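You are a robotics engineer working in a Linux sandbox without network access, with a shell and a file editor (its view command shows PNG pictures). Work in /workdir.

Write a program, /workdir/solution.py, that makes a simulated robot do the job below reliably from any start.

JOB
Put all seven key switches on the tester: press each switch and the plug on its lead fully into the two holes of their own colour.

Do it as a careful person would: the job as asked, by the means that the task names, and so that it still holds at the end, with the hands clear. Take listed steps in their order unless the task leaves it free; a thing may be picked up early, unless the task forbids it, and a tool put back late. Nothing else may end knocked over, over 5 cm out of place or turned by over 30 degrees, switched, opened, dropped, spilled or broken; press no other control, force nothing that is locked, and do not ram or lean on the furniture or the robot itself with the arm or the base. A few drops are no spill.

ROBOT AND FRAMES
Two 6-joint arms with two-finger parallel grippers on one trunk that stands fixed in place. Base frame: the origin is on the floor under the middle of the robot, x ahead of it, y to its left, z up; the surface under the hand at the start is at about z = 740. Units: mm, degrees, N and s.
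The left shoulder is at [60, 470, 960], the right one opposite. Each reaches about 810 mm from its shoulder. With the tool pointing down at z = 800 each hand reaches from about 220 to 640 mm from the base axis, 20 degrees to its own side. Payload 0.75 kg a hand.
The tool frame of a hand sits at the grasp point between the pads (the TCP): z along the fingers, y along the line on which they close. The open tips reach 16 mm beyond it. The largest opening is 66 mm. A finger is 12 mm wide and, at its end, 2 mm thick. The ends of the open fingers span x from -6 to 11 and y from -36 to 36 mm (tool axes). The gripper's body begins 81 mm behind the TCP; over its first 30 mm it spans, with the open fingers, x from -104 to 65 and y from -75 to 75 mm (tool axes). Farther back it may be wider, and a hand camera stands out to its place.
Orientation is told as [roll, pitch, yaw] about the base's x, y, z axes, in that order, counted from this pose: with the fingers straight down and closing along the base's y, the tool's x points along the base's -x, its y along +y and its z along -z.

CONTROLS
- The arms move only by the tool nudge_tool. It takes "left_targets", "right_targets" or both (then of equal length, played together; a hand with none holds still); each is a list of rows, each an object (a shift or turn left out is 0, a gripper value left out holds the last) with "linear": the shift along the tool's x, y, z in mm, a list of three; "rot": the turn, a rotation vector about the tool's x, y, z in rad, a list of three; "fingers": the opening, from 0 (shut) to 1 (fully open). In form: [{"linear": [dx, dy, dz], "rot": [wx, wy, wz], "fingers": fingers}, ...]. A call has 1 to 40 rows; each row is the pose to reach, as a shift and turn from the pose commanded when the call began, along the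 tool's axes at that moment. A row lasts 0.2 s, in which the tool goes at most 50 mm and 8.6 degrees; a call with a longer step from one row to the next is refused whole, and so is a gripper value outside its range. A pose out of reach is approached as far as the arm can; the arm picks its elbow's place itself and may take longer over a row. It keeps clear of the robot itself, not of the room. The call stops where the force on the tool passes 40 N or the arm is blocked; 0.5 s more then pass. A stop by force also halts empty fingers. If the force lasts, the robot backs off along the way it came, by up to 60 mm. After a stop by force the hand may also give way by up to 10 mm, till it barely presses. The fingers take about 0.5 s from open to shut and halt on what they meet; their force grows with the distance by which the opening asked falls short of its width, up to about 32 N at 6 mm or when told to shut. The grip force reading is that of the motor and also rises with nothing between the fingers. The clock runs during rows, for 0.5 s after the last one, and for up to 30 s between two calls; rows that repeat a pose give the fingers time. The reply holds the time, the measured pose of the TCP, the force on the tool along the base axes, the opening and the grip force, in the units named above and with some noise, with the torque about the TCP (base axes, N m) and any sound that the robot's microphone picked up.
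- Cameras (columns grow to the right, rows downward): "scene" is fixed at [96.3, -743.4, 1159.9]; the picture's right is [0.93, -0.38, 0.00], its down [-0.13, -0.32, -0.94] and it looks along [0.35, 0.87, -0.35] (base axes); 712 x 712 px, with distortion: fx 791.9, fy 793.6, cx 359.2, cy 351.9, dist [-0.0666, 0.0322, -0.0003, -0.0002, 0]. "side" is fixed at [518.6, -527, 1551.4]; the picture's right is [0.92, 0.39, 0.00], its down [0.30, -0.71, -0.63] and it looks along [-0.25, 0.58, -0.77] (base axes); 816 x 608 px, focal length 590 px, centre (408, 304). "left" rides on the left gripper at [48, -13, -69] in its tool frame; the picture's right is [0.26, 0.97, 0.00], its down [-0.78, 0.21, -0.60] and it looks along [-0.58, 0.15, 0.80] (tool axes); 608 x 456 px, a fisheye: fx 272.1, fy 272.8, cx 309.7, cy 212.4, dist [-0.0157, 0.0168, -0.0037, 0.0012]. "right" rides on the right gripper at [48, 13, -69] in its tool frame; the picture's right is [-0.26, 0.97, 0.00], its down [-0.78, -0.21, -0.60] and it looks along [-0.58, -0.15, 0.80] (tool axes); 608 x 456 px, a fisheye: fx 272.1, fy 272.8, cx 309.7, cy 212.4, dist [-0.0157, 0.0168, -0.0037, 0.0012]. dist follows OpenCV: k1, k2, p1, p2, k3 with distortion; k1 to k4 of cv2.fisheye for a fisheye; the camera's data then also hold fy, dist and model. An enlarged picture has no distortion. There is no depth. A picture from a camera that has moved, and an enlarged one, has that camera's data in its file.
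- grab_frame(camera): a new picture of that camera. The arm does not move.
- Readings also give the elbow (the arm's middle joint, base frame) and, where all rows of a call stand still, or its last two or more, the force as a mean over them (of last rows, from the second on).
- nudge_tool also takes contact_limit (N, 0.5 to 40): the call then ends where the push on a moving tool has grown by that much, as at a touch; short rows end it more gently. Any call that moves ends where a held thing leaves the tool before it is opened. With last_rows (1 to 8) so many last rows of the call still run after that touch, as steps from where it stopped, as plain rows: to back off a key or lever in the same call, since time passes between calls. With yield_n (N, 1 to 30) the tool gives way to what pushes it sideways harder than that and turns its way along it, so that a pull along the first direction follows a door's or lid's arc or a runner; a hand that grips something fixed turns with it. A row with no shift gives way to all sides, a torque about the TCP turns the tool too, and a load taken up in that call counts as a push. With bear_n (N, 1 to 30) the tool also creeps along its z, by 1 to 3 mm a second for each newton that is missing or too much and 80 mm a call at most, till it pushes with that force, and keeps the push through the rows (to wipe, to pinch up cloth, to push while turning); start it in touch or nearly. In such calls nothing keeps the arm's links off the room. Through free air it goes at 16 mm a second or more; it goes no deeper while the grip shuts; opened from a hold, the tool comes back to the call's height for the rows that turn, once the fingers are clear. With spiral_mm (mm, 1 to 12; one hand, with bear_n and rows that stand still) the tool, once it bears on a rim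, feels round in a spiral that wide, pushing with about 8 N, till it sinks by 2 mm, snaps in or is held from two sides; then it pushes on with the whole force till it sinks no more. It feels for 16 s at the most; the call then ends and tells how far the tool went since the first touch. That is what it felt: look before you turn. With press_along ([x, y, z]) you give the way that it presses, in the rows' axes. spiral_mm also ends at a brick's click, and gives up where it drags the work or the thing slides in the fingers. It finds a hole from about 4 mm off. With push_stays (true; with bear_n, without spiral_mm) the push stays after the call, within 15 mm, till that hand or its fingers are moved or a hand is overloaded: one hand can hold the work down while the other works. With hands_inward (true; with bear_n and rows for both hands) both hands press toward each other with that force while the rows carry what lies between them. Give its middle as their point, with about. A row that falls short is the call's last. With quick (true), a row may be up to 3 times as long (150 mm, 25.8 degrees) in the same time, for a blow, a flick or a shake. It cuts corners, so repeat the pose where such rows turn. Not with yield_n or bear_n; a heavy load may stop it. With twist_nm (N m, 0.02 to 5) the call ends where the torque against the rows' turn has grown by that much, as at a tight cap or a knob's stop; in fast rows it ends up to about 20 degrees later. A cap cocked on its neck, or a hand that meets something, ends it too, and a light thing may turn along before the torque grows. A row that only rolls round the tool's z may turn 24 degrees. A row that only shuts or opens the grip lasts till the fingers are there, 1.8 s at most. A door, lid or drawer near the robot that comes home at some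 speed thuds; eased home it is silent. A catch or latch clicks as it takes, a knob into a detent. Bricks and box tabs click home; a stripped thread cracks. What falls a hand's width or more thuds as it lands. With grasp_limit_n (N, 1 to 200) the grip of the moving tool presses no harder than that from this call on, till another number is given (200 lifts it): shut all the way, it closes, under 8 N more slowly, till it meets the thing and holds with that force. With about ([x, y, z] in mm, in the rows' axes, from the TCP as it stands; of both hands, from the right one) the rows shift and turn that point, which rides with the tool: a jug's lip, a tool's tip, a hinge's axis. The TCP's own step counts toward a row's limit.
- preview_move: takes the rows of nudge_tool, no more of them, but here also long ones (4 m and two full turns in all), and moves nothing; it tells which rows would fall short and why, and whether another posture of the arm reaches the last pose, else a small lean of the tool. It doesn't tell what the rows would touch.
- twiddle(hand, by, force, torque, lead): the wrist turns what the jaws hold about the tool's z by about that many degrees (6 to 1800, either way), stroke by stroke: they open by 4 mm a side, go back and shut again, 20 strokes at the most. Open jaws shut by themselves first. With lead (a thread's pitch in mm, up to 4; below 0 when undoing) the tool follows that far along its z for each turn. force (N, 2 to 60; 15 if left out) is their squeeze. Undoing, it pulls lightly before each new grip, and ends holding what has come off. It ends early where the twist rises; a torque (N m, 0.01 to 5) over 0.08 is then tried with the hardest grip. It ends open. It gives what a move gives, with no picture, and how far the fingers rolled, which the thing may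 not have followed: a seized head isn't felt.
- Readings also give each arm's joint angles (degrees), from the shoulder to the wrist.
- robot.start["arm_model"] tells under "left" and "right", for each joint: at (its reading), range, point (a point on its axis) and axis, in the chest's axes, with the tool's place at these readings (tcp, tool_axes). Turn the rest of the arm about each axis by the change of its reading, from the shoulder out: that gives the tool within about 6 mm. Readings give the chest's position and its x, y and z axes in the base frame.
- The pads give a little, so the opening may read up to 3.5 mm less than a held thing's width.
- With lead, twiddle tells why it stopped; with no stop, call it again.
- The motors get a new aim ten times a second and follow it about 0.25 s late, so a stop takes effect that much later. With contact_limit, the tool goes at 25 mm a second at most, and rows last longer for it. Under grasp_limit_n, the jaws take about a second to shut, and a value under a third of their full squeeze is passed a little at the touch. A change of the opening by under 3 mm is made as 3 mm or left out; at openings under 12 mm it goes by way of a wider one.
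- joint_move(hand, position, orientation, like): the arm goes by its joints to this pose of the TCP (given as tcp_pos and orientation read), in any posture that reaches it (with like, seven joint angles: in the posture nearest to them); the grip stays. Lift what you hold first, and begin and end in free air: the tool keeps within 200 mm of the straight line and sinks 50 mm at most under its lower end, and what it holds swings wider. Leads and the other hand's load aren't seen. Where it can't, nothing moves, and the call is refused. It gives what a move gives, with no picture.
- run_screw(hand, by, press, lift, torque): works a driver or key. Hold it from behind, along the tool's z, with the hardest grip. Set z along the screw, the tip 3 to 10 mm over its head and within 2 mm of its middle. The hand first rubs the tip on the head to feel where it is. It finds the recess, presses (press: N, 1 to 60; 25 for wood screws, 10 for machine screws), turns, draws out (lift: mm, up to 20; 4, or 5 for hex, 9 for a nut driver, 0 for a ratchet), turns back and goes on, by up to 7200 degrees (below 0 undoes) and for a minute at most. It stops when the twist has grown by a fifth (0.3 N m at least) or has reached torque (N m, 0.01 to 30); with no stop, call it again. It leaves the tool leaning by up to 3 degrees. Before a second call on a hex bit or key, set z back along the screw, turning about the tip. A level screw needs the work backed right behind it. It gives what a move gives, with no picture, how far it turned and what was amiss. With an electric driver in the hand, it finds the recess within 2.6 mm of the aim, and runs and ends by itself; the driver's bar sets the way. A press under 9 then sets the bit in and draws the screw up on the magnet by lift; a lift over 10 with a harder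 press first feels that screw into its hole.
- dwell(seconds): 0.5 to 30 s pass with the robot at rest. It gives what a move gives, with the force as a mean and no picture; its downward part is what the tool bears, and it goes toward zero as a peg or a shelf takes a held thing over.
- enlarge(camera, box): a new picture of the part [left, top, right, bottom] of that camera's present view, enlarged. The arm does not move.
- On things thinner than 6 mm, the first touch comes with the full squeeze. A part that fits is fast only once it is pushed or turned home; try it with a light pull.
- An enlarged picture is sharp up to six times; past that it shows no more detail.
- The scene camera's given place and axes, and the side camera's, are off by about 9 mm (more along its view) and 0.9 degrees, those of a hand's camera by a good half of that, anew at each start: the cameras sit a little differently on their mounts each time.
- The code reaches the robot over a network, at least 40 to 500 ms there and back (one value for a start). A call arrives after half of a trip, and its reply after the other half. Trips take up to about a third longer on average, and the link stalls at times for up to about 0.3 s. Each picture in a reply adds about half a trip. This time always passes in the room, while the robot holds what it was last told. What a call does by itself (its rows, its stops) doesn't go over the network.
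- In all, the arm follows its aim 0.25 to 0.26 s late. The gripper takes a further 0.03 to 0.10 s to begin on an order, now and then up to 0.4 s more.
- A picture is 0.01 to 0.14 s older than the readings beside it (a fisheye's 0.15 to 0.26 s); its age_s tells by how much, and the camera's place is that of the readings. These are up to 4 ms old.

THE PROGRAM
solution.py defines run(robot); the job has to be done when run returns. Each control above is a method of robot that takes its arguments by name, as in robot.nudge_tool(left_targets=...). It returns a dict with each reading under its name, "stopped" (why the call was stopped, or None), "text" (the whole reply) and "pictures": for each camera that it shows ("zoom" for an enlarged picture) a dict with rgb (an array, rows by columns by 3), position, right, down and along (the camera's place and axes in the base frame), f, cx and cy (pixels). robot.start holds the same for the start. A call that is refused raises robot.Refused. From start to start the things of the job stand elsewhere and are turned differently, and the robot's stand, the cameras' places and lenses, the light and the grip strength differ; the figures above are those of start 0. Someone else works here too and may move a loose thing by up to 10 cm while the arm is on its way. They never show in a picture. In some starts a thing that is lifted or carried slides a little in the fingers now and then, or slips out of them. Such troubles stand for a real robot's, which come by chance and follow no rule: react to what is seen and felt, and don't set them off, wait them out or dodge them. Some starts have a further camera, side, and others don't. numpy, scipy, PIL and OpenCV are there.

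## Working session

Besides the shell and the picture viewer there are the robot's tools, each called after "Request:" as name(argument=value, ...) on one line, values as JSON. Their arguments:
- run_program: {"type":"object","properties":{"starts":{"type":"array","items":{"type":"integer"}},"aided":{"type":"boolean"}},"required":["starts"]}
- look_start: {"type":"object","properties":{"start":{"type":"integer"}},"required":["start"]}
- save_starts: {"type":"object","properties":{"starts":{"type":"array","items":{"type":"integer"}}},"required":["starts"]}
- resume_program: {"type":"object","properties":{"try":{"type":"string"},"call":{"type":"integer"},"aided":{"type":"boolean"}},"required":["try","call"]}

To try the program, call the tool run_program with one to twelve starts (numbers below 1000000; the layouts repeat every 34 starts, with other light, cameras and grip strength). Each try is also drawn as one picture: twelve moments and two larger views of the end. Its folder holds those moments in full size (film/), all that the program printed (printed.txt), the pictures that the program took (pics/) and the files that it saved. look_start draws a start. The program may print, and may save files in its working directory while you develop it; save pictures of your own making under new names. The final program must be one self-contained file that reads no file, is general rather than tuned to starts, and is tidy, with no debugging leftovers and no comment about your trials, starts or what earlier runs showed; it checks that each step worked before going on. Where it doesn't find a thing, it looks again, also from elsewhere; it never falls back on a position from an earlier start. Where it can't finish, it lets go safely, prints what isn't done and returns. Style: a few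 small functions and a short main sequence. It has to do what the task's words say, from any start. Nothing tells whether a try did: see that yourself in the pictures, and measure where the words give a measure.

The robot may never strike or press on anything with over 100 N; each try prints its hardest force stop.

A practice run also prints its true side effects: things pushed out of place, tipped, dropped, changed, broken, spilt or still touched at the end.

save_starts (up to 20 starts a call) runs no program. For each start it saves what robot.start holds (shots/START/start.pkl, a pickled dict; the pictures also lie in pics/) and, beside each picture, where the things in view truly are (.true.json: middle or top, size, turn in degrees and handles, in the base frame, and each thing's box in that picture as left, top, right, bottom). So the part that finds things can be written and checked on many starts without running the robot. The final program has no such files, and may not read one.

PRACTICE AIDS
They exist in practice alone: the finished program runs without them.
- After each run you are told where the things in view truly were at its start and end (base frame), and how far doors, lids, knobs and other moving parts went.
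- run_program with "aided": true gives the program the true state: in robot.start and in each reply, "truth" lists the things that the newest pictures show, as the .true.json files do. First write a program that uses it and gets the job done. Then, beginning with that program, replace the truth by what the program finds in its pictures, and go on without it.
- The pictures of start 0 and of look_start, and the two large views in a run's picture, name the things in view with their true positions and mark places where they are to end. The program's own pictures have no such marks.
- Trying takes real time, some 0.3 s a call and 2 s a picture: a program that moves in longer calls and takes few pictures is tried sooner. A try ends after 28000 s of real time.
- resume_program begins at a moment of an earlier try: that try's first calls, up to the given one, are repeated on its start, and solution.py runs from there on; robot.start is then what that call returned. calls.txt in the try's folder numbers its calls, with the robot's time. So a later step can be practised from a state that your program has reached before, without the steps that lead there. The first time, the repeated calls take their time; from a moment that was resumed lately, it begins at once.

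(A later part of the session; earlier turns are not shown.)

```bash
cd /workdir && ls && wc -l src/*.py && cat dev/build.py && df -h . | tail -1
```

```text
dev
pics
runs
shots
solution.py
src
start0
tmp
   81 src/a_geometry.py
  153 src/b_vision.py
   56 src/c_fingers.py
   65 src/d_tester.py
  132 src/e_parts.py
  289 src/f_arm.py
  628 src/g_job.py
 1404 total
import sys,glob
t=''.join(open(f).read() for f in sorted(glob.glob('/workdir/src/*.py')))
for f in sys.argv[1:]: t+=open(f).read()
open('/workdir/solution.py','w').write(t)
compile(t,'solution.py','exec')
/dev/vda        252G  4.7G   77G   6% /
```

```bash
cd /workdir && cat src/g_job.py
```

```text
# ---------------------------------------------------------------- looking

def block(frame, xs, ys, zs):
    return apply(frame, [(x, y, z) for x in xs for y in ys for z in zs])


def level(frame):
    return flat(*frame[:3, 3], heading(frame))


def lookout(arm, back, out, height, pitch):
    """A hand's pose over the table: so far before the tester's face and so far out to the arm's own side."""
    tester, y = arm.known.tester(), out * np.sign(arm.chain.points[1, 1])
    x = tester[0, 3] - (y - tester[1, 3]) * tester[1, 0] - back
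    return shift(x, y, TABLE + height) @ hand(0, pitch)


def find_tester(arm):
    """Search the table for the tester, from one place after another."""
    grid = np.array([(x, y, yaw) for x in range(340, 660, 8) for y in range(-260, 260, 10) for yaw in range(-18, 19, 3)])
    poses = shift(z=TABLE + HOLE_HEIGHT) @ from_twist(np.insert(grid, [2, 2, 2], 0, axis=1))

    def sighted():
        fit = arm.sight_tester(view, 120)
        return fit.agree > .45 and fit.agree * fit.count > 120

    for out, pitch in ((130, 38), (200, 45), (130, 30)):
        arm.follow(shift(300, out * np.sign(arm.chain.points[1, 1]), 1030) @ hand(0, pitch), opening=OPEN)
        view = arm.look(block(shift(0, arm.tool()[1, 3], TABLE), (400, 600), (-300, 300), (0, 70)))
        if arm.known.cover[0, 0] < 100 and sighted():
            return
        arm.known.state[:3] = grid[tester_score(view, inv(arm.camera()) @ poses).argmax()]
        arm.known.doubt_tester(30)
        if sighted():
            return
    raise Trouble('the tester was not found')


def fit_part(arm, view, colour, kind, prior, spread):
    """Fit a part near its expected pose; the result is in base axes."""
    camera = arm.camera()
    start = inv(camera) @ prior

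    def outline(frame):
        return restricted(part_outline(view, frame, colour, kind), lambda points: arm.in_sight(apply(camera @ frame, points)))

    rough = search(lambda poses: part_score(view, poses, colour, kind), start, spread, 6, 200)[0]
    fit = max((refine(view, first, start, spread, outline, (10, 6, 3, 3)) for first in (start, rough)),
              key=lambda f: f.agree)
    return fit._replace(pose=camera @ fit.pose)


def spot_parts(arm, region, colours):
    """Candidates (colour, kind, score, pose) for the parts that lie in this region of the table."""
    view, known = arm.look(region), arm.known
    arm.sight_tester(view, 25)
    camera = arm.camera()
    xs, ys = (np.arange(low - 20, high + 20, 2) for low, high in zip(region.min(0)[:2], region.max(0)[:2]))
    ground = np.dstack(np.meshgrid(xs, ys, TABLE + 9.))
    boxes = [(TESTER_BOX, known.tester())] + [(SHAPES[key[1]].box, known.seat(*key)) for key in known.seated]
    free = ~np.any([behind_box(*box, ground, camera[:3, 3], 4) for box in boxes], 0)
    return [(colour, *found) for colour in colours for found in lying_parts(view, camera, colour, ground, free)]


def choose_parts(candidates, wanted, least):
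    """The likeliest poses of the wanted parts.  The white ones come last, since other switches have pale noses."""
    parts, missing = {}, (least, None)
    for colour in sorted(STATIONS, key='white'.__eq__):
        noses = np.vstack([np.zeros(3), *(block(frame, (0, 15, 30), (0,), (0,)) for (_, kind), frame in parts.items()
                                          if colour == 'white' and kind == 'switch')])
        switches, plugs = ([missing] + [found[2:] for found in candidates if found[:2] == (colour, kind) in wanted
                                        and norm(noses - found[3][:3, 3], axis=1).min() > 14] for kind in SHAPES)
        pairs = [(a, b) for a in switches for b in plugs if a is missing or b is missing or norm((a[1] - b[1])[:3, 3]) > 14]
        best = max(pairs, key=lambda pair: pair[0][0] + pair[1][0])
        parts.update({(colour, kind): found[1] for kind, found in zip(SHAPES, best) if found is not missing})
    return parts


def survey(arms):
    """Where the loose parts lie.  Where one is missing, the arms look again from other places."""
    wanted, candidates, parts = PARTS - set(arms[0].known.seated), [], {}
    for ahead, aside, height, least in ((0, 0, 320, .95), (70, 40, 280, .95), (-30, -40, 260, .65)):
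        if set(parts) == wanted:
            break
        for arm in arms:
            for back, out, depth in ((230, 140, 10), (170, 400, 110)):
                target = lookout(arm, back - ahead, out + aside + RANDOM.uniform(-15, 15), height, 12)
                arm.follow(target, opening=OPEN, pace=35)
                region = block(shift(target[0, 3] + back, target[1, 3], TABLE), (-290, depth), (-165, 165), (0,))
                candidates += spot_parts(arm, region, {colour for colour, _ in wanted})
        parts = choose_parts(candidates, wanted, least)
    return parts


# ---------------------------------------------------------------- planning

PITCHES, ROLLS = np.arange(-20, 41, 5), np.arange(-25, 26, 5)
MATE = {'switch': 'plug', 'plug': 'switch'}
MATE_SIDE = {'switch': -1, 'plug': 1}
Move = namedtuple('Move', 'cost arm colour kind pitch roll place')


def grasp(kind, pitch):
    """The tool, in a lying part's frame, with the fingertips just over the table."""
    rotation = hand(0, pitch)
    lowest = apply(rotation, [FINGER['heel'], FINGER['toe']])[:, 2].min()
    height = {'switch': 2.5, 'plug': 1.2}[kind] - SHAPES[kind].half[2] - lowest
    middle = rotation[:3, :3] @ [3.3, 0, 0]
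    ahead = middle[0] + (height + middle[2]) * np.tan(np.radians(pitch))
    return shift({'switch': -1, 'plug': -4}[kind] - ahead, 0, height) @ rotation


def jaws(kind):
    return 2 * SHAPES[kind].half[1] + 16


def hand_points(opening):
    """Points on the fingers' edges and on the gripper's underside, in tool axes."""
    edges = [along(at[tip], at[root], 7, 0) for at in (finger(-1, opening), finger(1, opening))
             for tip, root in (('outer toe', 'outer front'), ('outer heel', 'outer back'))]
    return np.vstack(edges + [block(np.eye(4), np.linspace(-104, 65, 7), (-75, 0, 75), (-81,))])


def clearance(points, seated):
    """How far points in the tester's frame are from the tester, and from the seated parts or the room under them."""
    ys = np.arange(-400., 400)
    aside = np.min([np.abs(ys - STATIONS[colour] - HOLE_SIDE[kind]) - SHAPES[kind].half[1]
                    for colour, kind in seated] + [0 * ys + 99], 0)
    parts = np.max([np.interp(points[..., 1], ys, aside), -40 - points[..., 0], points[..., 2] - 10], 0)
    return np.minimum(np.maximum(TESTER_BOX[0] - points, points - TESTER_BOX[1]).max(-1), parts)


def effort(arm, kind, frames, seated=()):
    """How hard it is to hold a part in each of these frames at each pitch; over 1 cannot be done."""
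    tools = frames[..., None, :, :] @ np.array([grasp(kind, pitch) for pitch in PITCHES])
    points = apply(inv(arm.known.tester()) @ tools, hand_points(jaws(kind)))
    return np.maximum(arm.strain(tools), (7 - clearance(points, {*seated, *arm.known.seated}).min(-1)) / 6).clip(min=0)


def seating(arm, colour, kind):
    """For each pitch, the effort of holding a part in its seat once those to its left are filled, and the best roll."""
    frames = arm.known.seat(colour, kind) @ turn_each('x', ROLLS)
    efforts = effort(arm, kind, frames, [key for key in PARTS if STATIONS[key[0]] > STATIONS[colour]]) + 2 * (PITCHES < 5)
    best = (efforts + .012 * np.abs(ROLLS)[:, None]).argmin(0)
    return efforts[best, np.arange(len(PITCHES))], ROLLS[best]


def direct_move(arms, colour, kind, frame):
    """The easiest way to take a part from where it lies to its seat."""
    moves = []
    for arm in arms:
        efforts, rolls = seating(arm, colour, kind)
        costs = np.maximum(efforts, effort(arm, kind, level(frame))) + arm.shunned[colour, kind]
        moves += [Move(cost, arm, colour, kind, pitch, roll, None) for cost, pitch, roll in zip(costs, PITCHES, rolls)]
    return min(moves, key=lambda move: move.cost + .008 * abs(move.pitch - 22) + (move.cost >= 1))


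def beside(kind):
    """Where a part's mate comes to lie, in the part's frame."""
    return shift(0, 58 * MATE_SIDE[kind], SHAPES[MATE[kind]].half[2] - SHAPES[kind].half[2])


def footprint(ends):
    """Points (x, y) along a switch, its lead and its plug, given one or both of the ends' poses by kind."""
    kind, first = next(iter(ends.items()))
    second = ends.get(MATE[kind], first @ beside(kind))
    corners = np.vstack([block(first, (-20, -125), (0,), (0,)), block(second, (-125, -20), (0,), (0,))])
    share = np.linspace(0, 1, 15)[:, None]
    lead = np.hstack([(1 - share) ** 3, 3 * share * (1 - share) ** 2, 3 * share ** 2 * (1 - share), share ** 3]) @ corners
    bodies = [block(frame, np.linspace(-10, SHAPES[name].tip, 5), (0,), (0,))
              for name, frame in ((kind, first), (MATE[kind], second))]
    return np.vstack([lead, *bodies])[:, :2]


def footprints(parts):
    return {colour: footprint({kind: frame for (c, kind), frame in parts.items() if c == colour})
            for colour in STATIONS if any(colour == key[0] for key in parts)}


def lane(known, colour):
    """Points (x, y) over the piece of table on which a station's plug and lead come to lie."""
    return block(known.seat(colour, 'switch'), np.linspace(-110, 20, 10), np.linspace(-85, 0, 7), (0,))[:, :2]


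def gap(points, others):
    """For each set of points, how near it comes to the others."""
    return cKDTree(others).query(points, distance_upper_bound=80)[0].min(-1).clip(max=80)


def table_bounds(known, parts):
    """Corners (x, y) of a piece of the table that is sure to be there, judged by what stands on it."""
    points = np.vstack([*footprints(parts).values(), block(known.tester(), (0,), (-310, 310), (0,))[:, :2]])
    return np.array([points.min(0) - (5, 110), points.max(0) + 110])


class Places:
    """The poses in which a switch can be laid on the table with its lead and plug, and what each is good for."""

    CLEAR, EASY, NEVER = 26, .88, 9

    def __init__(self, arms, parts):
        self.arms, self.parts, self.prints, known = arms, parts, footprints(parts), arms[0].known
        frames = from_twist([(x, y, TABLE + SHAPES['switch'].half[2], 0, 0, yaw) for yaw in range(-40, 41, 20)
                             for x in np.arange(known.table[0, 0] + 60, 620, 20) for y in np.arange(*known.table[:, 1], 20)])
        points = apply(frames, np.pad(footprint({'switch': np.eye(4)}), ((0, 0), (0, 1))))
        local, points = apply(inv(known.tester()), points), points[..., :2]
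        taken = np.vstack([(0, 0), *footprints({key: known.seat(*key) for key in known.seated}).values()])
        fits = ((points > known.table[0]) & (points < known.table[1])).all((1, 2)) & (gap(points, taken) > self.CLEAR)
        fits &= ((local[..., 0] < -25) | (np.abs(local[..., 1]) > 350)).all(1) & (local[..., 0] < 90).all(1)
        self.points, self.frames = points[fits], {'switch': frames[fits], 'plug': frames[fits] @ beside('switch')}
        self.efforts = {kind: np.array([effort(arm, kind, self.frames[kind]) for arm in arms]) for kind in SHAPES}

    def shifts(self, colour, reserved):
        """How many more shifts a switch needs before it can be seated: from each place, and from where it lies."""
        frame = self.parts.get((colour, 'switch'), np.eye(4))
        here = [[effort(arm, 'switch', level(frame)) < 1] for arm in self.arms]
        easy = np.concatenate([self.efforts['switch'] < self.EASY, here], 1)
        free = np.append(gap(self.points, reserved) > self.CLEAR, False)
        able = np.array([seating(arm, colour, 'switch')[0] < .97 for arm in self.arms])
        counts = np.full(len(free), self.NEVER)
        for count in range(4):
            counts[(easy & able[:, None]).any((0, 2)) & (counts > count)] = count
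            able = easy[:, free & (counts == count)].any(1)
        return counts[:-1], counts[-1]

    def costs(self, colour, reserved, advance):
        """What speaks against laying a set in each place."""
        known, points = self.arms[0].known, self.points
        lanes = [lane(known, other) for other in self.prints if STATIONS[other] > STATIONS[colour]]
        gaps = np.array([gap(points, self.prints[other]) for other in self.prints if other != colour] + [gap(points, reserved)])
        shifts, now = self.shifts(colour, reserved)
        costs = 1.5 * shifts + 20 * advance * (shifts >= now) + 3 * (gaps[:-1] < self.CLEAR).sum(0) + 100 * (gaps[-1] < self.CLEAR)
        costs += .6 * ramp(-gaps.min(0), -55, -self.CLEAR) + .3 * np.abs(self.frames['switch'][:, 1, 0])
        costs += .4 * np.min([np.maximum(efforts, seating(arm, colour, 'switch')[0]).min(1)
                              for arm, efforts in zip(self.arms, self.efforts['switch'])], 0).clip(max=1)
        if lanes:
            costs += (gap(points, np.vstack(lanes)) < self.CLEAR) + .6 * ramp(-np.abs(points[..., 1]).min(1), -140, -70)
        return costs + sum(3 * (norm(self.frames['switch'][:, :2, 3] - spot, axis=1) < 30) for spot in known.tried[colour])

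    def move(self, colour, reserved, advance=False, depth=0):
        """The best way to lay a set down off the reserved points, or first to shift a set that is in the way."""
        costs, options = self.costs(colour, reserved, advance), []
        for kind in [kind for kind in SHAPES if (colour, kind) in self.parts]:
            for arm, efforts in zip(self.arms, self.efforts[kind]):
                hard = np.maximum(efforts, effort(arm, kind, level(self.parts[colour, kind])))
                total = costs[:, None] + np.where(hard > 1, 100 * hard, .5 * hard) + .004 * np.abs(PITCHES - 20)
                total += 5 * arm.shunned[colour, kind] + 7 * (kind == 'plug')
                spot, pitch = np.unravel_index(total.argmin(), total.shape)
                options.append((Move(total.min(), arm, colour, kind, PITCHES[pitch], 0, self.frames[kind][spot]), spot))
        move, spot = min(options, key=lambda option: option[0].cost)
        if move.cost > 150:
            raise Trouble(f'there is no way to shift the {colour} set')
        for other, points in self.prints.items():
            if other != colour and depth < 3 and gap(self.points[spot], points) < self.CLEAR:
                return self.move(other, np.vstack([reserved, self.points[spot]]), False, depth + 1)
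        move.arm.known.tried[colour].append(self.frames['switch'][spot, :2, 3])
        return move


def completion(arms, parts, done):
    """The move that seats the mate of a seated part; if that cannot be taken, the seated part's move is done anew."""
    mate = done.colour, MATE[done.kind]
    move = direct_move(arms, *mate, parts[mate]) if mate in parts else None
    return move if move and move.cost < 1.2 else done


def next_move(arms, parts):
    """The stations are filled from left to right, since a plug comes to lie to the right of its switch.
    A set that has to change hands does so before the last place that both hands reach is covered."""
    known, nowhere = arms[0].known, np.zeros((1, 2))
    for (colour, kind), done in known.seated.items():
        if (colour, MATE[kind]) not in known.seated:
            return completion(arms, parts, done)
    if not parts:
        raise Trouble('the remaining parts were not found')
    known.table = table_bounds(known, parts) if known.table is None else known.table
    colour, *others = footprints(parts)
    places, reserved = Places(arms, parts), lane(known, colour)
    for other in others:
        if places.shifts(other, nowhere)[1] < places.shifts(other, reserved)[1] == Places.NEVER:
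            return places.move(other, nowhere, True)
    for other in others:
        if gap(reserved, places.prints[other]) < 20:
            return places.move(other, reserved)
    move = direct_move(arms, colour, 'switch', parts[colour, 'switch']) if (colour, 'switch') in parts else None
    return move if move and move.cost < 1 else places.move(colour, nowhere, True)


# ---------------------------------------------------------------- handling

def locate(move, frame):
    """Come down over a lying part and find its pose, in two looks from nearer and nearer."""
    arm, colour, kind = move.arm, move.colour, move.kind
    hold, shape, spread = grasp(kind, move.pitch), SHAPES[kind], (6, 6, 3, 12, 8, 8)
    route = [shift(z=130) @ level(frame) @ hold]
    for height, room in ((60, 30), (24, 20)):
        arm.follow(*route, shift(z=height) @ level(frame) @ hold, opening=jaws(kind))
        view = arm.look(block(frame, (-6 - room, shape.tip - 12 + room), (-room, room), (-12, 14)))
        fit = fit_part(arm, view, colour, kind, frame, spread)
        if fit.agree < .6 and route:
            fit = max(fit, *(fit_part(arm, view, colour, kind, frame @ lean, (9, 9, 5, 20, 15, 20))
                             for lean in turn_each('y', (-25, 0, 25, 50))), key=lambda f: f.agree)
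        if fit.agree < .5:
            raise Trouble(f'the {colour} {kind} is not where it was')
        frame, route, spread = fit.pose, [], (3, 3, 2, 8, 5, 4)
    return frame


def take(move, frame):
    """Come down on a part whose pose is known and shut the fingers; tells whether they hold it."""
    arm, hold = move.arm, grasp(move.kind, move.pitch)
    arm.follow(shift(z=5) @ frame @ hold)
    for _ in range(3):
        arm.follow(frame @ hold)
        if norm((arm.tool() - frame @ hold)[:3, 3]) < 1.5:
            break
    held = shift(*(inv(arm.tool()) @ frame)[:3, 3] * [1, 0, 1]) @ pose(inv(hold)[:3, :3])
    arm.grip(0)
    arm.kind, arm.held = move.kind, held
    return -4 < arm.opening - 2 * SHAPES[move.kind].half[1] < 1


def draw_aside(move, frame, mate):
    """Draw a part, by an end that is free, away from the mate on or against which it lies."""
    arm, spot = move.arm, level(frame @ shift({'switch': 19, 'plug': -3}[move.kind]))
    arm.follow(shift(z=30) @ spot @ grasp(move.kind, move.pitch), opening=jaws(move.kind))
    take(move, spot)
    away = shift(*-42 * np.sign((inv(spot) @ mate)[1, 3]) * spot[:3, 1])
    arm.follow(shift(z=12) @ arm.tool(), shift(z=12) @ away @ arm.tool(), shift(z=3) @ away @ arm.tool(), pace=8)
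    let_go(arm)


def pick(move, parts):
    """Take a part off the table, unless it has to be freed first."""
    frame, mate = locate(move, parts[move.colour, move.kind]), (move.colour, MATE[move.kind])
    if np.abs(frame[2, 1:3]).max() > np.cos(np.radians(18)):
        if take(move, level(frame)):
            return
        let_go(move.arm)
    draw_aside(move, frame, parts.get(mate, move.arm.known.seat(*mate)))
    raise Trouble(f'the {move.colour} {move.kind} did not lie free')


def aloft(arm, frame):
    """The tool's pose for a carried part: high up, it is tilted and rolled where that helps the arm to reach."""
    angles = ramp(frame[2, 3] - TABLE, 75, 200) * np.array([0, -10, -20, -30])
    leans = np.array([turn('XY', [roll, tilt]) for roll in angles for tilt in angles])
    tools = frame @ leans @ inv(arm.held)
    return arm.drawn_in(tools[np.argmin(np.maximum(norm(arm.wrist(tools), axis=1), 560))], 580)


def carry(arm, end, roll, aside):
    """Lift the held part till its mate hangs free, and come down so that the mate lies down beside it."""
    def over(frame, steps, roll):
        base = flat(*frame[:2, 3], TABLE, heading(frame))
        return [aloft(arm, base @ shift(x, y * MATE_SIDE[arm.kind], z) @ turn('x', roll)) for x, y, z in steps]

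    lift = over(arm.tool() @ arm.held, [(0, 15, 110), (25, 30, 190), (10, 30, 290)], 0)
    arm.follow(shift(z=35) @ arm.tool(), *lift, pace=20)
    arm.follow(*over(end, [(20, aside, 290), (52, aside, 270), (52, aside, 255)], roll), pace=20)
    arm.follow(*over(end, [(52, aside, 205), (0, .4 * aside, 145), (-10, 0, 75), (0, 0, end[2, 3] - TABLE + 6)], roll), pace=12)


def let_go(arm):
    """Unload the arm, open the fingers a little and rise."""
    arm.ease()
    arm.grip(min(arm.opening + 12, OPEN))
    arm.held = None
    arm.follow(shift(-4, 0, 30) @ arm.tool(), shift(-10, 0, 90) @ arm.tool(), pace=15)


def lay_down(arm, frame):
    target, arm.held = frame @ inv(arm.held), None
    for _ in range(2):
        arm.follow(target, pace=5)
    let_go(arm)


def hole(move):
    """The mouth of the move's hole."""
    return move.arm.known.seat(move.colour, move.kind) @ shift(SHAPES[move.kind].seat)


def entering(move, depth, side=0., height=0.):
    """The part's pose with its tip so deep in the hole, and so far off its axis."""
    return hole(move) @ shift(depth - SHAPES[move.kind].tip, side, height) @ turn('x', move.roll)


def tip(move):
    """The held part's tip: its depth in the hole, and how far it is off the axis."""
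    return (inv(hole(move)) @ move.arm.tool() @ move.arm.held @ shift(SHAPES[move.kind].tip))[:3, 3]


def in_hole(move, depth):
    return tip(move)[0] > depth and norm(tip(move)[1:]) < 1.8


def sight_station(move):
    """Look at the station with the open hand, from a little above where it works."""
    arm = move.arm
    target = shift(-15, 0, 85) @ entering(move, 10) @ grasp(move.kind, move.pitch)
    arm.follow(*[shift(z=60) @ target] * int(norm((target - arm.tool())[:3, 3]) > 80), target, opening=OPEN, pace=35)
    view = arm.look(block(hole(move), (-45, 25), (-100, 100), (-30, 36)))
    if arm.sight_tester(view).agree < .45:
        raise Trouble('the tester is not where it was')
    return view


def sight_held(move, spread):
    """Look at the held part and the tester together."""
    arm, frame = move.arm, move.arm.tool() @ move.arm.held
    view = arm.look(np.vstack([block(hole(move), (0,), (-70, 70), (-30, 40)), block(frame, (-22, 12), (-14, 14), (-14, 14))]))
    fit = fit_part(arm, view, move.colour, move.kind, frame, spread)
    if fit.agree < .5:
        raise Trouble(f'the {move.colour} {move.kind} is not seen in the fingers')
    arm.held = inv(arm.tool()) @ fit.pose
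    fit = arm.sight_tester(view)
    if fit.agree < .25 and fit.count > 50:
        raise Trouble('the tester is not where it was')


def push(move, depth, force):
    """Head for a depth in the hole, with this force along it."""
    arm = move.arm
    arm.press(entering(move, depth) @ inv(arm.held), (arm.tool() @ arm.held)[:3, 3], force * hole(move)[:3, 0])


def press_home(move):
    """Press the held part along its hole, harder and harder, and once more after its snap; tells whether it went home."""
    arm, length = move.arm, SHAPES[move.kind].tip - SHAPES[move.kind].seat
    for force in (6, 11, 16, 20, 24, 28):
        if not in_hole(move, 1.8) or tip(move)[0] > length + 5 or norm(arm.force) > 33:
            break
        push(move, min(tip(move)[0] + 3, length), force)
        if arm.snapped:
            push(move, length, max(force, 18))
            return True
    return in_hole(move, length - 1.5) and norm(arm.force) > 18


def insert(move):
    """Feel the held part into its hole and press it home."""
    arm, bias, jams = move.arm, np.zeros(2), 0

    def go(depth, side, height, pace=25):
        arm.follow(entering(move, depth, side, height) @ inv(arm.held), pace=pace)

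    for attempt in range(16):
        for depth, height, spread in ((-13, 3, (3, .7, 3, 1.5, 8, 2)), (-5, 0, (1.5, .5, 1.5, .7, 4, .7))):
            go(depth, bias[0], bias[1] + height)
            if attempt % 4 == 0:
                sight_held(move, spread)
        go(1.5, *bias, 1.5)
        bias = np.clip(bias - .35 * tip(move)[1:], -3, 3)
        for depth, least in ((4, -1.5), (7, .8)):
            if in_hole(move, least):
                go(depth, *bias, 1)
        if press_home(move):
            return
        jams += norm(arm.force) > 28
        go(-8, 0, 0 if in_hole(move, 1) else 4, 3)
        if jams == 2:
            break
    raise Trouble(f'the {move.colour} {move.kind} did not go in')


def shortfall(move):
    """How far a part stands out of its seat; None where it is not in its hole."""
    view, home = sight_station(move), move.arm.known.seat(move.colour, move.kind) @ turn('x', move.roll)
    fit = fit_part(move.arm, view, move.colour, move.kind, home, (2.5, .2, .2, 8, .7, .7))
    if fit.agree < .55:
        fit = max(fit, fit_part(move.arm, view, move.colour, move.kind, home @ shift(-6), (4, 1, 1.5, 20, 5, 3)),
                  key=lambda f: f.agree)
    depth, *aside = (inv(hole(move)) @ fit.pose @ shift(SHAPES[move.kind].tip))[:3, 3]
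    return -(inv(home) @ fit.pose)[0, 3] if fit.agree > .35 and depth > 0 and norm(aside) < 4 else None


def regrip(move, short):
    """Take hold of a part that is in its hole."""
    move.arm.grip(jaws(move.kind))
    return take(move, move.arm.known.seat(move.colour, move.kind) @ shift(-short) @ turn('x', move.roll))


def inspect(move):
    """Note whether a part is in its hole, and press it in again while it stands out."""
    arm, key = move.arm, (move.colour, move.kind)
    for allowed in (1, 1.6, 2.5):
        short = shortfall(move)
        if short is None:
            arm.known.seated.pop(key, None)
            return
        arm.known.seated[key] = move
        if short < allowed:
            return
        if regrip(move, short) and not press_home(move):
            insert(move)
        let_go(arm)
    raise Trouble(f'the {move.colour} {move.kind} stands out of its hole')


def pull_out(move):
    """Draw a seated part out of its hole again."""
    arm = move.arm
    arm.known.unchecked.append(move)
    if not regrip(move, 0):
        raise Trouble(f'the {move.colour} {move.kind} was not taken hold of')
    del arm.known.seated[move.colour, move.kind]
    arm.shunned.clear()
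    for force in (8, 14, 20, 26, 30):
        if tip(move)[0] > 4:
            push(move, tip(move)[0] - 5, -force)
    arm.follow(entering(move, -13) @ inv(arm.held), pace=3)


def swing(move, parts):
    """How far to the side of its place a part is brought, for its mate to land there.  A switch goes wider from
    the time when its plug is seen to lie too far to the left, as it does when the set has been turned over."""
    known, colour = move.arm.known, move.colour
    if move.kind == 'plug':
        return 65
    switch = parts.get((colour, 'switch'), known.seat(colour, 'switch'))
    offset = 55 + (inv(switch) @ parts.get((colour, 'plug'), switch @ shift(y=-25)))[1, 3]
    if abs(offset) > 22:
        known.wider[colour] = np.clip(known.wider[colour] + np.clip(offset, -30, 60), 0, 90)
    return known.wider[colour] + (28 + .9 * move.roll if move.place is None else 52)


def perform(move, parts):
    """Take a part from where it is and press it home, or lay it down elsewhere."""
    arm, known, key = move.arm, move.arm.known, (move.colour, move.kind)
    arm.shunned[key] += .1 + .2 * ramp(-np.abs(PITCHES - move.pitch), -25, 0)
    if move.place is None:
        sight_station(move)
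    if key not in known.seated:
        pick(move, parts)
    else:
        pull_out(move)
        if move.kind == 'plug':
            return clear_hand(arm)
    end = entering(move, -13) if move.place is None else move.place
    if (move.colour, MATE[move.kind]) in known.seated:
        rise = {'switch': 70, 'plug': 30}[move.kind]
        arm.follow(shift(-5, 0, rise) @ arm.tool(), shift(-12, 0, rise - 24) @ end @ inv(arm.held), pace=12)
    else:
        carry(arm, end, move.roll, swing(move, parts))
    if move.place is None:
        known.unchecked.append(move)
        insert(move)
        let_go(arm)
    else:
        lay_down(arm, end)
    arm.shunned.pop(key, None)


def withdraw(arm):
    rest = lookout(arm, 170, 400, 320, 12)
    if norm((rest - arm.tool())[:3, 3]) > 40:
        arm.follow(shift(z=max(0, 930 - arm.tool()[2, 3])) @ arm.tool(), rest, opening=OPEN, pace=35)


def clear_hand(arm):
    """Set down whatever the hand still holds, away from the tester, and withdraw."""
    if arm.held is not None and arm.opening > 6:
        tester, shape = arm.known.tester(), SHAPES[arm.kind]
        away = shift(*tester[:3, 0] * min(0, -25 - (inv(tester) @ arm.tool() @ arm.held)[0, 3] - shape.tip))
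        arm.ease()
        arm.follow(away @ arm.tool(), pace=5)
        frame = arm.tool() @ arm.held
        lay_down(arm, flat(*frame[:2, 3], TABLE + shape.half[2] + 1, heading(frame)))
    arm.held = None
    withdraw(arm)
    if arm.joints[4] < 0:
        arm.anchor(arm.joints_for(arm.tool(), arm.first))


# ---------------------------------------------------------------- the job

def take_bearings(arms):
    for arm in arms:
        clear_hand(arm)
    for arm in arms:
        find_tester(arm)
        withdraw(arm)


def inspect_unchecked(arms):
    unchecked = arms[0].known.unchecked
    while unchecked:
        withdraw(next(arm for arm in arms if arm is not unchecked[0].arm))
        inspect(unchecked[0])
        unchecked.pop(0)
    for arm in arms:
        withdraw(arm)


def step(arms):
    """Check the last move, look at the table and make the next one; tells whether the job is done."""
    known = arms[0].known
    inspect_unchecked(arms)
    if set(known.seated) == PARTS:
        known.unchecked = sorted(known.seated.values(), key=lambda move: move.arm.side)
        inspect_unchecked(arms)
        return set(known.seated) == PARTS
    parts = survey(arms)
    perform(next_move(arms, parts), parts)
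    return False


def run(robot):
    known, lost = Knowledge(), True
    arms = [Arm(robot, side, known) for side in ('left', 'right')]
    for _ in range(60):
        try:
            if lost:
                take_bearings(arms)
            lost = False
            if step(arms):
                return
        except (Trouble, robot.Refused) as trouble:
            print(trouble)
            lost = True
    for arm in arms:
        with suppress(Trouble, robot.Refused):
            clear_hand(arm)
    undone = PARTS - set(known.seated) | {(move.colour, move.kind) for move in known.unchecked}
    print('Not done:', ', '.join(map(' '.join, sorted(undone))) or 'the last check')
```

```bash
cd /workdir && cat src/a_geometry.py src/b_vision.py src/c_fingers.py src/d_tester.py
```

```text
"""Put seven key switches, and the plugs on their leads, into the tester.

The hand cameras are calibrated on their own fingers and located on the tester's
panels; parts are fitted as solid models.  Poses are 4x4 matrices, in mm.
"""
from collections import defaultdict, namedtuple
from contextlib import suppress

import cv2
import numpy as np
from scipy.spatial import ConvexHull, cKDTree
from scipy.spatial.transform import Rotation

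inv, norm = np.linalg.inv, np.linalg.norm
RANDOM = np.random.default_rng(0)


# ---------------------------------------------------------------- geometry

def pose(rotation=None, position=(0, 0, 0)):
    result = np.eye(4)
    result[:3, :3] = np.eye(3) if rotation is None else rotation
    result[:3, 3] = position
    return result


def shift(x=0., y=0., z=0.):
    return pose(None, (x, y, z))


def turn(axis, degrees):
    return pose(Rotation.from_euler(axis, degrees, degrees=True).as_matrix())


def turn_each(axis, angles):
    return np.array([turn(axis, angle) for angle in angles])


def flat(x, y, z, yaw):
    return shift(x, y, z) @ turn('z', yaw)


def heading(frame):
    return np.degrees(np.arctan2(frame[1, 0], frame[0, 0]))


def from_twist(twist):
    """Poses from rows of (shift in mm, rotation vector in degrees)."""
    twist = np.asarray(twist, float)
    result = np.zeros(twist.shape[:-1] + (4, 4))
    result[..., :3, :3] = Rotation.from_rotvec(np.radians(twist[..., 3:])).as_matrix()
    result[..., :3, 3], result[..., 3, 3] = twist[..., :3], 1
    return result


def to_twist(frame):
    return np.r_[frame[:3, 3], np.degrees(Rotation.from_matrix(frame[:3, :3]).as_rotvec())]


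def apply(frame, points):
    return np.asarray(points, float) @ np.swapaxes(frame[..., :3, :3], -1, -2) + frame[..., None, :3, 3]


def unit(vectors):
    return vectors / (norm(vectors, axis=-1, keepdims=True) + 1e-12)


def along(start, end, count, margin=.1):
    share = np.linspace(margin, 1 - margin, count)[:, None]
    return np.array(start, float) * (1 - share) + np.array(end, float) * share


def ramp(value, low, high):
    return np.clip((value - low) / (high - low), 0, 1)


def between(start, end, length, angle):
    """Even steps from one pose to another, none longer than length and angle; the last is the end."""
    twist = to_twist(inv(start) @ end)
    count = int(max(norm(twist[:3]) / length, norm(twist[3:]) / angle)) + 1
    return list(start @ from_twist(np.arange(1, count + 1)[:, None] / count * twist))


# ---------------------------------------------------------------- pictures and model fitting

HUES = {'red': (-16, 11), 'orange': (15, 36), 'yellow': (40, 70), 'green': (105, 160),
        'blue': (200, 238), 'purple': (252, 305)}


class View:
    """A hand camera's picture, with its lens and a few per-pixel measures."""

    def __init__(self, picture):
        self.rgb = cv2.GaussianBlur(picture['rgb'].astype(np.float32), (0, 0), .7)
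        self.focal = np.array([picture['f'], picture.get('fy', picture['f'])])
        self.lens = picture['dist'] if picture.get('model') == 'fisheye' else None
        self.centre = np.array([picture['cx'], picture['cy']]) - .5
        self.given = pose(Rotation.from_matrix(
            np.array([picture['right'], picture['down'], picture['along']]).T).as_matrix(), picture['position'])
        self.hue, self.saturation, self.value = cv2.split(cv2.cvtColor(self.rgb, cv2.COLOR_RGB2HSV))
        self.grey = ramp(-self.saturation, -.36, -.22)
        self.pallor, self.tints = self.grey * self.value, {}

    def tint(self, colour):
        """How much each pixel looks like that colour, from 0 to 1."""
        if colour not in self.tints:
            if colour == 'white':
                self.tints[colour] = self.grey * ramp(self.value, 110, 170)
            else:
                low, high = HUES[colour]
                off = np.abs((self.hue - (low + high) / 2 + 180) % 360 - 180) - (high - low) / 2
                chroma = ramp(-off, -4, 0) * self.saturation * self.value
                share = chroma / (cv2.dilate(chroma, np.ones((7, 7))) + 1)
                self.tints[colour] = ramp(self.saturation, .25, .42) * ramp(chroma, 14, 30) * ramp(share, .2, .4)
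        return self.tints[colour]

    def project(self, points):
        """Pixels of points given in camera axes."""
        radius = np.hypot(points[..., 0], points[..., 1]) + 1e-9
        angle = np.minimum(np.arctan2(radius, points[..., 2]), 1.5)
        if self.lens is None:
            bent = np.tan(angle)
        else:
            square, k = angle ** 2, self.lens
            bent = angle * (1 + square * (k[0] + square * (k[1] + square * (k[2] + square * k[3]))))
        return points[..., :2] * (bent / radius)[..., None] * self.focal + self.centre

    def rays(self, pixels):
        plane = (np.asarray(pixels, float) - self.centre) / self.focal
        bent = norm(plane, axis=-1, keepdims=True) + 1e-9
        angle = np.arctan(bent)
        if self.lens is not None:
            table = np.linspace(0, 1.5, 100)
            angle = np.interp(bent, table * np.polyval(np.r_[self.lens[::-1], 1], table ** 2), table)
        return np.concatenate([plane / bent * np.sin(angle), np.cos(angle)], -1)

    def inside(self, pixels, margin=2):
        return ((pixels >= margin) & (pixels < np.array(self.value.shape[::-1]) - 1 - margin)).all(-1)


def sample(image, pixels):
    grid = pixels.astype(np.float32).reshape(-1, pixels.shape[-2], 2)
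    return cv2.remap(image, grid, None, cv2.INTER_LINEAR).reshape(pixels.shape[:-1] + image.shape[2:])


def covariance(spread):
    """A pose's covariance, from itself or from six standard deviations."""
    return np.diag(np.square(spread) + 1e-8) if np.ndim(spread) == 1 else spread


def search(score, start, spread, rounds=7, count=300):
    """Cross-entropy search for the pose, near start, that scores best."""
    scale = np.linalg.cholesky(covariance(spread)).T
    mean, cover, best = np.zeros(6), np.eye(6), (-np.inf, start)
    for _ in range(rounds):
        tries = mean + RANDOM.standard_normal((count, 6)) @ np.linalg.cholesky(cover + 1e-6 * np.eye(6)).T
        tries[0] = mean
        poses = start @ from_twist(tries @ scale)
        scores = score(poses) - .002 * (tries ** 2).sum(1)
        order = np.argsort(-scores)[:count // 10]
        if scores[order[0]] > best[0]:
            best = scores[order[0]], poses[order[0]]
        mean, cover = tries[order].mean(0), .8 * np.cov(tries[order].T) + .2 * cover
    return best[1], best[0]


def find_edges(view, frame, outline, reach):
    """Where the picture shows the edges of an outline: points, pixels, normals and strengths.

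    An outline lists (points, tangents, outward directions, judge); the judge rates the step from
    the pixels just inside an edge to those just outside it.
    """
    gap, offsets, found = 2, np.arange(-reach, reach + .1, .5), []
    for points, tangents, outward, judge in outline:
        pixels = view.project(apply(frame, points))
        ahead = unit(view.project(apply(frame, points + .1 * tangents)) - pixels)
        normals = ahead[:, ::-1] * [1, -1]
        normals *= np.sign(((view.project(apply(frame, points + .1 * outward)) - pixels) * normals).sum(1))[:, None]
        seen = view.inside(pixels, reach + gap)
        if not seen.any():
            continue
        points, pixels, normals = points[seen], pixels[seen], normals[seen]
        line = pixels[:, None] + offsets[:, None] * normals[:, None]
        inner, outer = line - gap * normals[:, None], line + gap * normals[:, None]
        rating = judge(inner, outer)
        step = norm(sample(view.rgb, line - normals[:, None]) - sample(view.rgb, line + normals[:, None]), axis=-1)
        pick = np.argmax(rating * np.sqrt(step) * (1 - .4 * (offsets / reach) ** 2), 1)
        rows = np.arange(len(pick))
        spot = line[rows, pick]
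        for _ in range(2):
            colours = sample(view.rgb, spot[:, None] + np.linspace(-2.5, 2.5, 11)[:, None] * normals[:, None])
            across = colours[:, 0] - colours[:, -1]
            share = ((colours - colours[:, -1:]) * across[:, None]).sum(-1) / ((across ** 2).sum(-1)[:, None] + 1e-6)
            spot = spot + np.clip((share[:, 1:-1].sum(1) + .5) * .5 - 2.5, -1, 1)[:, None] * normals
        found.append((points, spot, normals, rating[rows, pick]))
    return [np.concatenate(column) for column in zip(*found)] if found else None


Fit = namedtuple('Fit', 'pose cover agree count')


def refine(view, start, prior, spread, outline, reaches):
    """Fit a pose (model to camera) to the picture's edges, and tell what share of how many points agrees."""
    twist, nudges = to_twist(inv(prior) @ start), np.vstack([np.zeros(6), 1e-3 * np.eye(6)])
    stiffness = inv(covariance(spread))
    for reach in reaches:
        frame = prior @ from_twist(twist)
        edges = find_edges(view, frame, outline(frame), reach)
        if edges is None:
            return Fit(frame, covariance(spread), 0., 0.)
        points, spots, normals, strength = edges
        for width in np.array([1.5, 1, .7, .5, .4]) * max(reach, 4):
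            misses = ((view.project(apply(prior @ from_twist(twist + nudges), points)) - spots) * normals).sum(-1)
            slopes = (misses[1:] - misses[0]).T / 1e-3
            trust = strength * np.clip(1 - (misses[0] / width) ** 2, 0, 1) ** 2
            weighted = slopes.T * trust / max(1, reach / 4) ** 2
            cover = inv(weighted @ slopes + stiffness)
            twist = twist - cover @ (weighted @ misses[0] + stiffness @ twist)
    agree = np.minimum(1, 3 * strength) * (np.abs(misses[0]) < 1.4)
    return Fit(prior @ from_twist(twist), cover, agree.mean(), len(agree))


def straight(start, end, outward, count, judge, margin=.1):
    points = along(start, end, count, margin)
    return (points, np.broadcast_to(unit(points[-1] - points[0]), points.shape),
            np.broadcast_to(np.array(outward, float), points.shape), judge)


def restricted(outline, keep):
    """The outline with only those points that keep accepts."""
    if not outline:
        return outline
    kept = np.split(keep(np.vstack([edge[0] for edge in outline])), np.cumsum([len(edge[0]) for edge in outline]))
    return [(p[k], t[k], o[k], judge) for (p, t, o, judge), k in zip(outline, kept) if k.any()]


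# ---------------------------------------------------------------- the fingers

# Corners of a finger in tool axes, with y counted outward from the gap.
FINGER = {'heel': (8.5, 0, 15.7), 'toe': (-1.2, 0, 15.5), 'outer heel': (8.5, 1.2, 15.7), 'outer toe': (-1.2, 1.2, 15.5),
          'back': (19.7, 5.9, -38.2), 'outer back': (20, 24.4, -38.2),
          'front': (-20.5, 5.4, -38.2), 'outer front': (-20.5, 24.4, -38.2)}


def finger(side, opening):
    return {name: np.array([x, side * (y + opening / 2), z]) for name, (x, y, z) in FINGER.items()}


def fit_fingers(view, mount, opening):
    """Where the tool truly is in the camera's axes, from the outline of the open fingers."""
    shade = np.log(view.value + 12)

    def judge(inner, outer):
        return ramp(sample(shade, outer) - sample(shade, inner), .1, .8) * ramp(-sample(view.value, inner), -110, -60)

    outline = []
    for side in (-1, 1):
        at = finger(side, opening)
        outline += [straight(at['heel'], at['toe'], (0, 0, 1), 12, judge),
                    straight(at['toe'], at['front'], (-1, 0, 0), 24, judge, .04),
                    straight(at['outer heel'], (at['outer heel'] + at['outer back']) / 2, (0, side, 1), 20, judge, .04)]
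    points, outward = (np.concatenate([edge[i] for edge in outline]) for i in (0, 2))

    def score(poses):
        return judge(view.project(apply(poses, points - 1.5 * outward)),
                     view.project(apply(poses, points + 1.5 * outward))).mean(1)

    rough = max((search(score, inv(mount), (5, 5, 5, .1, .1, .1), count=600) for _ in range(3)), key=lambda r: r[1])[0]
    return refine(view, rough, inv(mount), (6, 6, 6, .6, .6, .6), lambda _: outline, (10, 6, 3, 3))


def finger_solids(opening):
    """The corners of convex pieces that make up the fingers: blade, root and knuckle."""
    angles = np.linspace(0, 2 * np.pi, 12, endpoint=False)
    for side in (-1, 1):
        knuckle = [(14 + 14 * np.cos(a), y, -43 + 14 * np.sin(a)) for a in angles for y in (7, 28)]
        root = [(x, y, z) for x in (-20, 22) for y in (7, 30) for z in (-38, -81)]
        for corners in (list(FINGER.values()), knuckle, root):
            yield (np.array(corners) + [0, opening / 2, 0]) * [1, side, 1]


def hidden_by_fingers(points, eye, opening):
    """Which points a finger hides from the eye (all in tool axes)."""
    hidden = np.zeros(len(points), bool)
    for corners in finger_solids(opening):
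        planes = ConvexHull(corners).equations
        rates = (points - eye) @ planes[:, :3].T
        shares = -(planes[:, :3] @ eye + planes[:, 3]) / (rates + 1e-9)
        hidden |= np.where(rates < 0, shares, 0).max(1) < np.where(rates > 0, shares, .98).min(1).clip(max=.98)
    return hidden


# ---------------------------------------------------------------- the tester
# Its frame lies in the middle of its face, at the height of the holes: x into the face, y to the left, z up.

STATIONS = dict(zip(('red', 'white', 'green', 'orange', 'blue', 'yellow', 'purple'), np.arange(3, -4, -1) * 84.))
HOLE_SIDE = {'switch': 20., 'plug': -20.}
HOLE_RADIUS = {'switch': 6.4, 'plug': 3.15}
PANEL = dict(half=39.1, low=-25., high=25.4, top=35.1, near=4., far=26.)
TABLE, HOLE_HEIGHT = 740., 37.
TESTER_BOX = np.array([(0, -310, -HOLE_HEIGHT), (135, 310, PANEL['top'])])


def tester_outline(view):
    """The borders of the coloured panels and labels, and the holes."""
    size, outline = PANEL, []
    for colour, y in STATIONS.items():
        tint = view.grey if colour == 'white' else view.tint(colour)

        def border(inner, outer, tint=tint):
            lit = sample(view.value, outer) / (sample(view.value, inner) + 1)
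            return sample(tint, inner) * sample(view.grey, outer) * ramp(lit, .45, .6)

        def faint(inner, outer):
            lit = sample(view.value, outer) / (sample(view.value, inner) + 1)
            return .5 * sample(view.grey, inner) * sample(view.grey, outer) * ramp(-lit, -.99, -.94) * ramp(lit, .7, .8)

        def rim(inner, outer, tint=tint):
            lit = sample(view.value, outer + (outer - inner) * .7) / (sample(view.value, inner) + 1)
            return ramp(lit, 1.5, 2.2) * sample(tint, outer + (outer - inner) * .7)

        judge, half = faint if colour == 'white' else border, size['half']
        for sign, z in ((-1, size['low']), (1, size['high'])):
            outline += [straight((0, y - half, z), (0, y + half, z), (0, 0, sign), 18, judge, .04),
                        straight((0, y + sign * half, size['low']), (0, y + sign * half, size['high']),
                                 (0, sign, 0), 14, judge, .06)]
        if colour != 'white':
            for sign, x in ((-1, size['near']), (1, size['far'])):
                outline.append(straight((x, y - 35, size['top']), (x, y + 35, size['top']), (sign, 0, 0), 6, border))
        angles = np.linspace(0, 2 * np.pi, 10, endpoint=False)
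        ring = np.c_[0 * angles, np.cos(angles), np.sin(angles)]
        for kind, radius in HOLE_RADIUS.items():
            outline.append(([0, y + HOLE_SIDE[kind], 0] + radius * ring, np.cross(ring, [1, 0, 0]), ring, rim))
    return outline


def tester_score(view, poses):
    """How well the panels' colours are where each of these poses (tester to camera) puts them."""
    on = np.array([(0, y, z) for y in (-35, -10, 10, 35) for z in (-20, 20)]
                  + [(15, y, PANEL['top']) for y in (-34, 0, 34)])
    off = np.array([(0, y, z) for y in (-44, 44) for z in (-12, 12)] + [(0, y, z) for y in (-20, 20) for z in (-30, 30)]
                   + [(32, 0, PANEL['top'])])
    total = 0
    for colour, y in STATIONS.items():
        if colour != 'white':
            seen = sample(view.tint(colour), view.project(apply(poses, np.vstack([on, off]) + [0, y, 0])))
            total = total + (seen[:, :len(on)].sum(1) - seen[:, len(on):].sum(1)) / len(on)
    return total / 2


def behind_box(box, frame, points, eye, margin):
    """Which points lie in a box (two corners, in this frame) or behind it, seen from the eye."""
    rays = (points.reshape(-1, 3) - eye) @ frame[:3, :3]
    shares = (box + [[-margin], [margin]] - apply(inv(frame), [eye]))[:, None] / (rays + 1e-9)
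    return (shares.min(0).max(-1) < np.minimum(shares.max(0).min(-1), 1)).reshape(points.shape[:-1])
```

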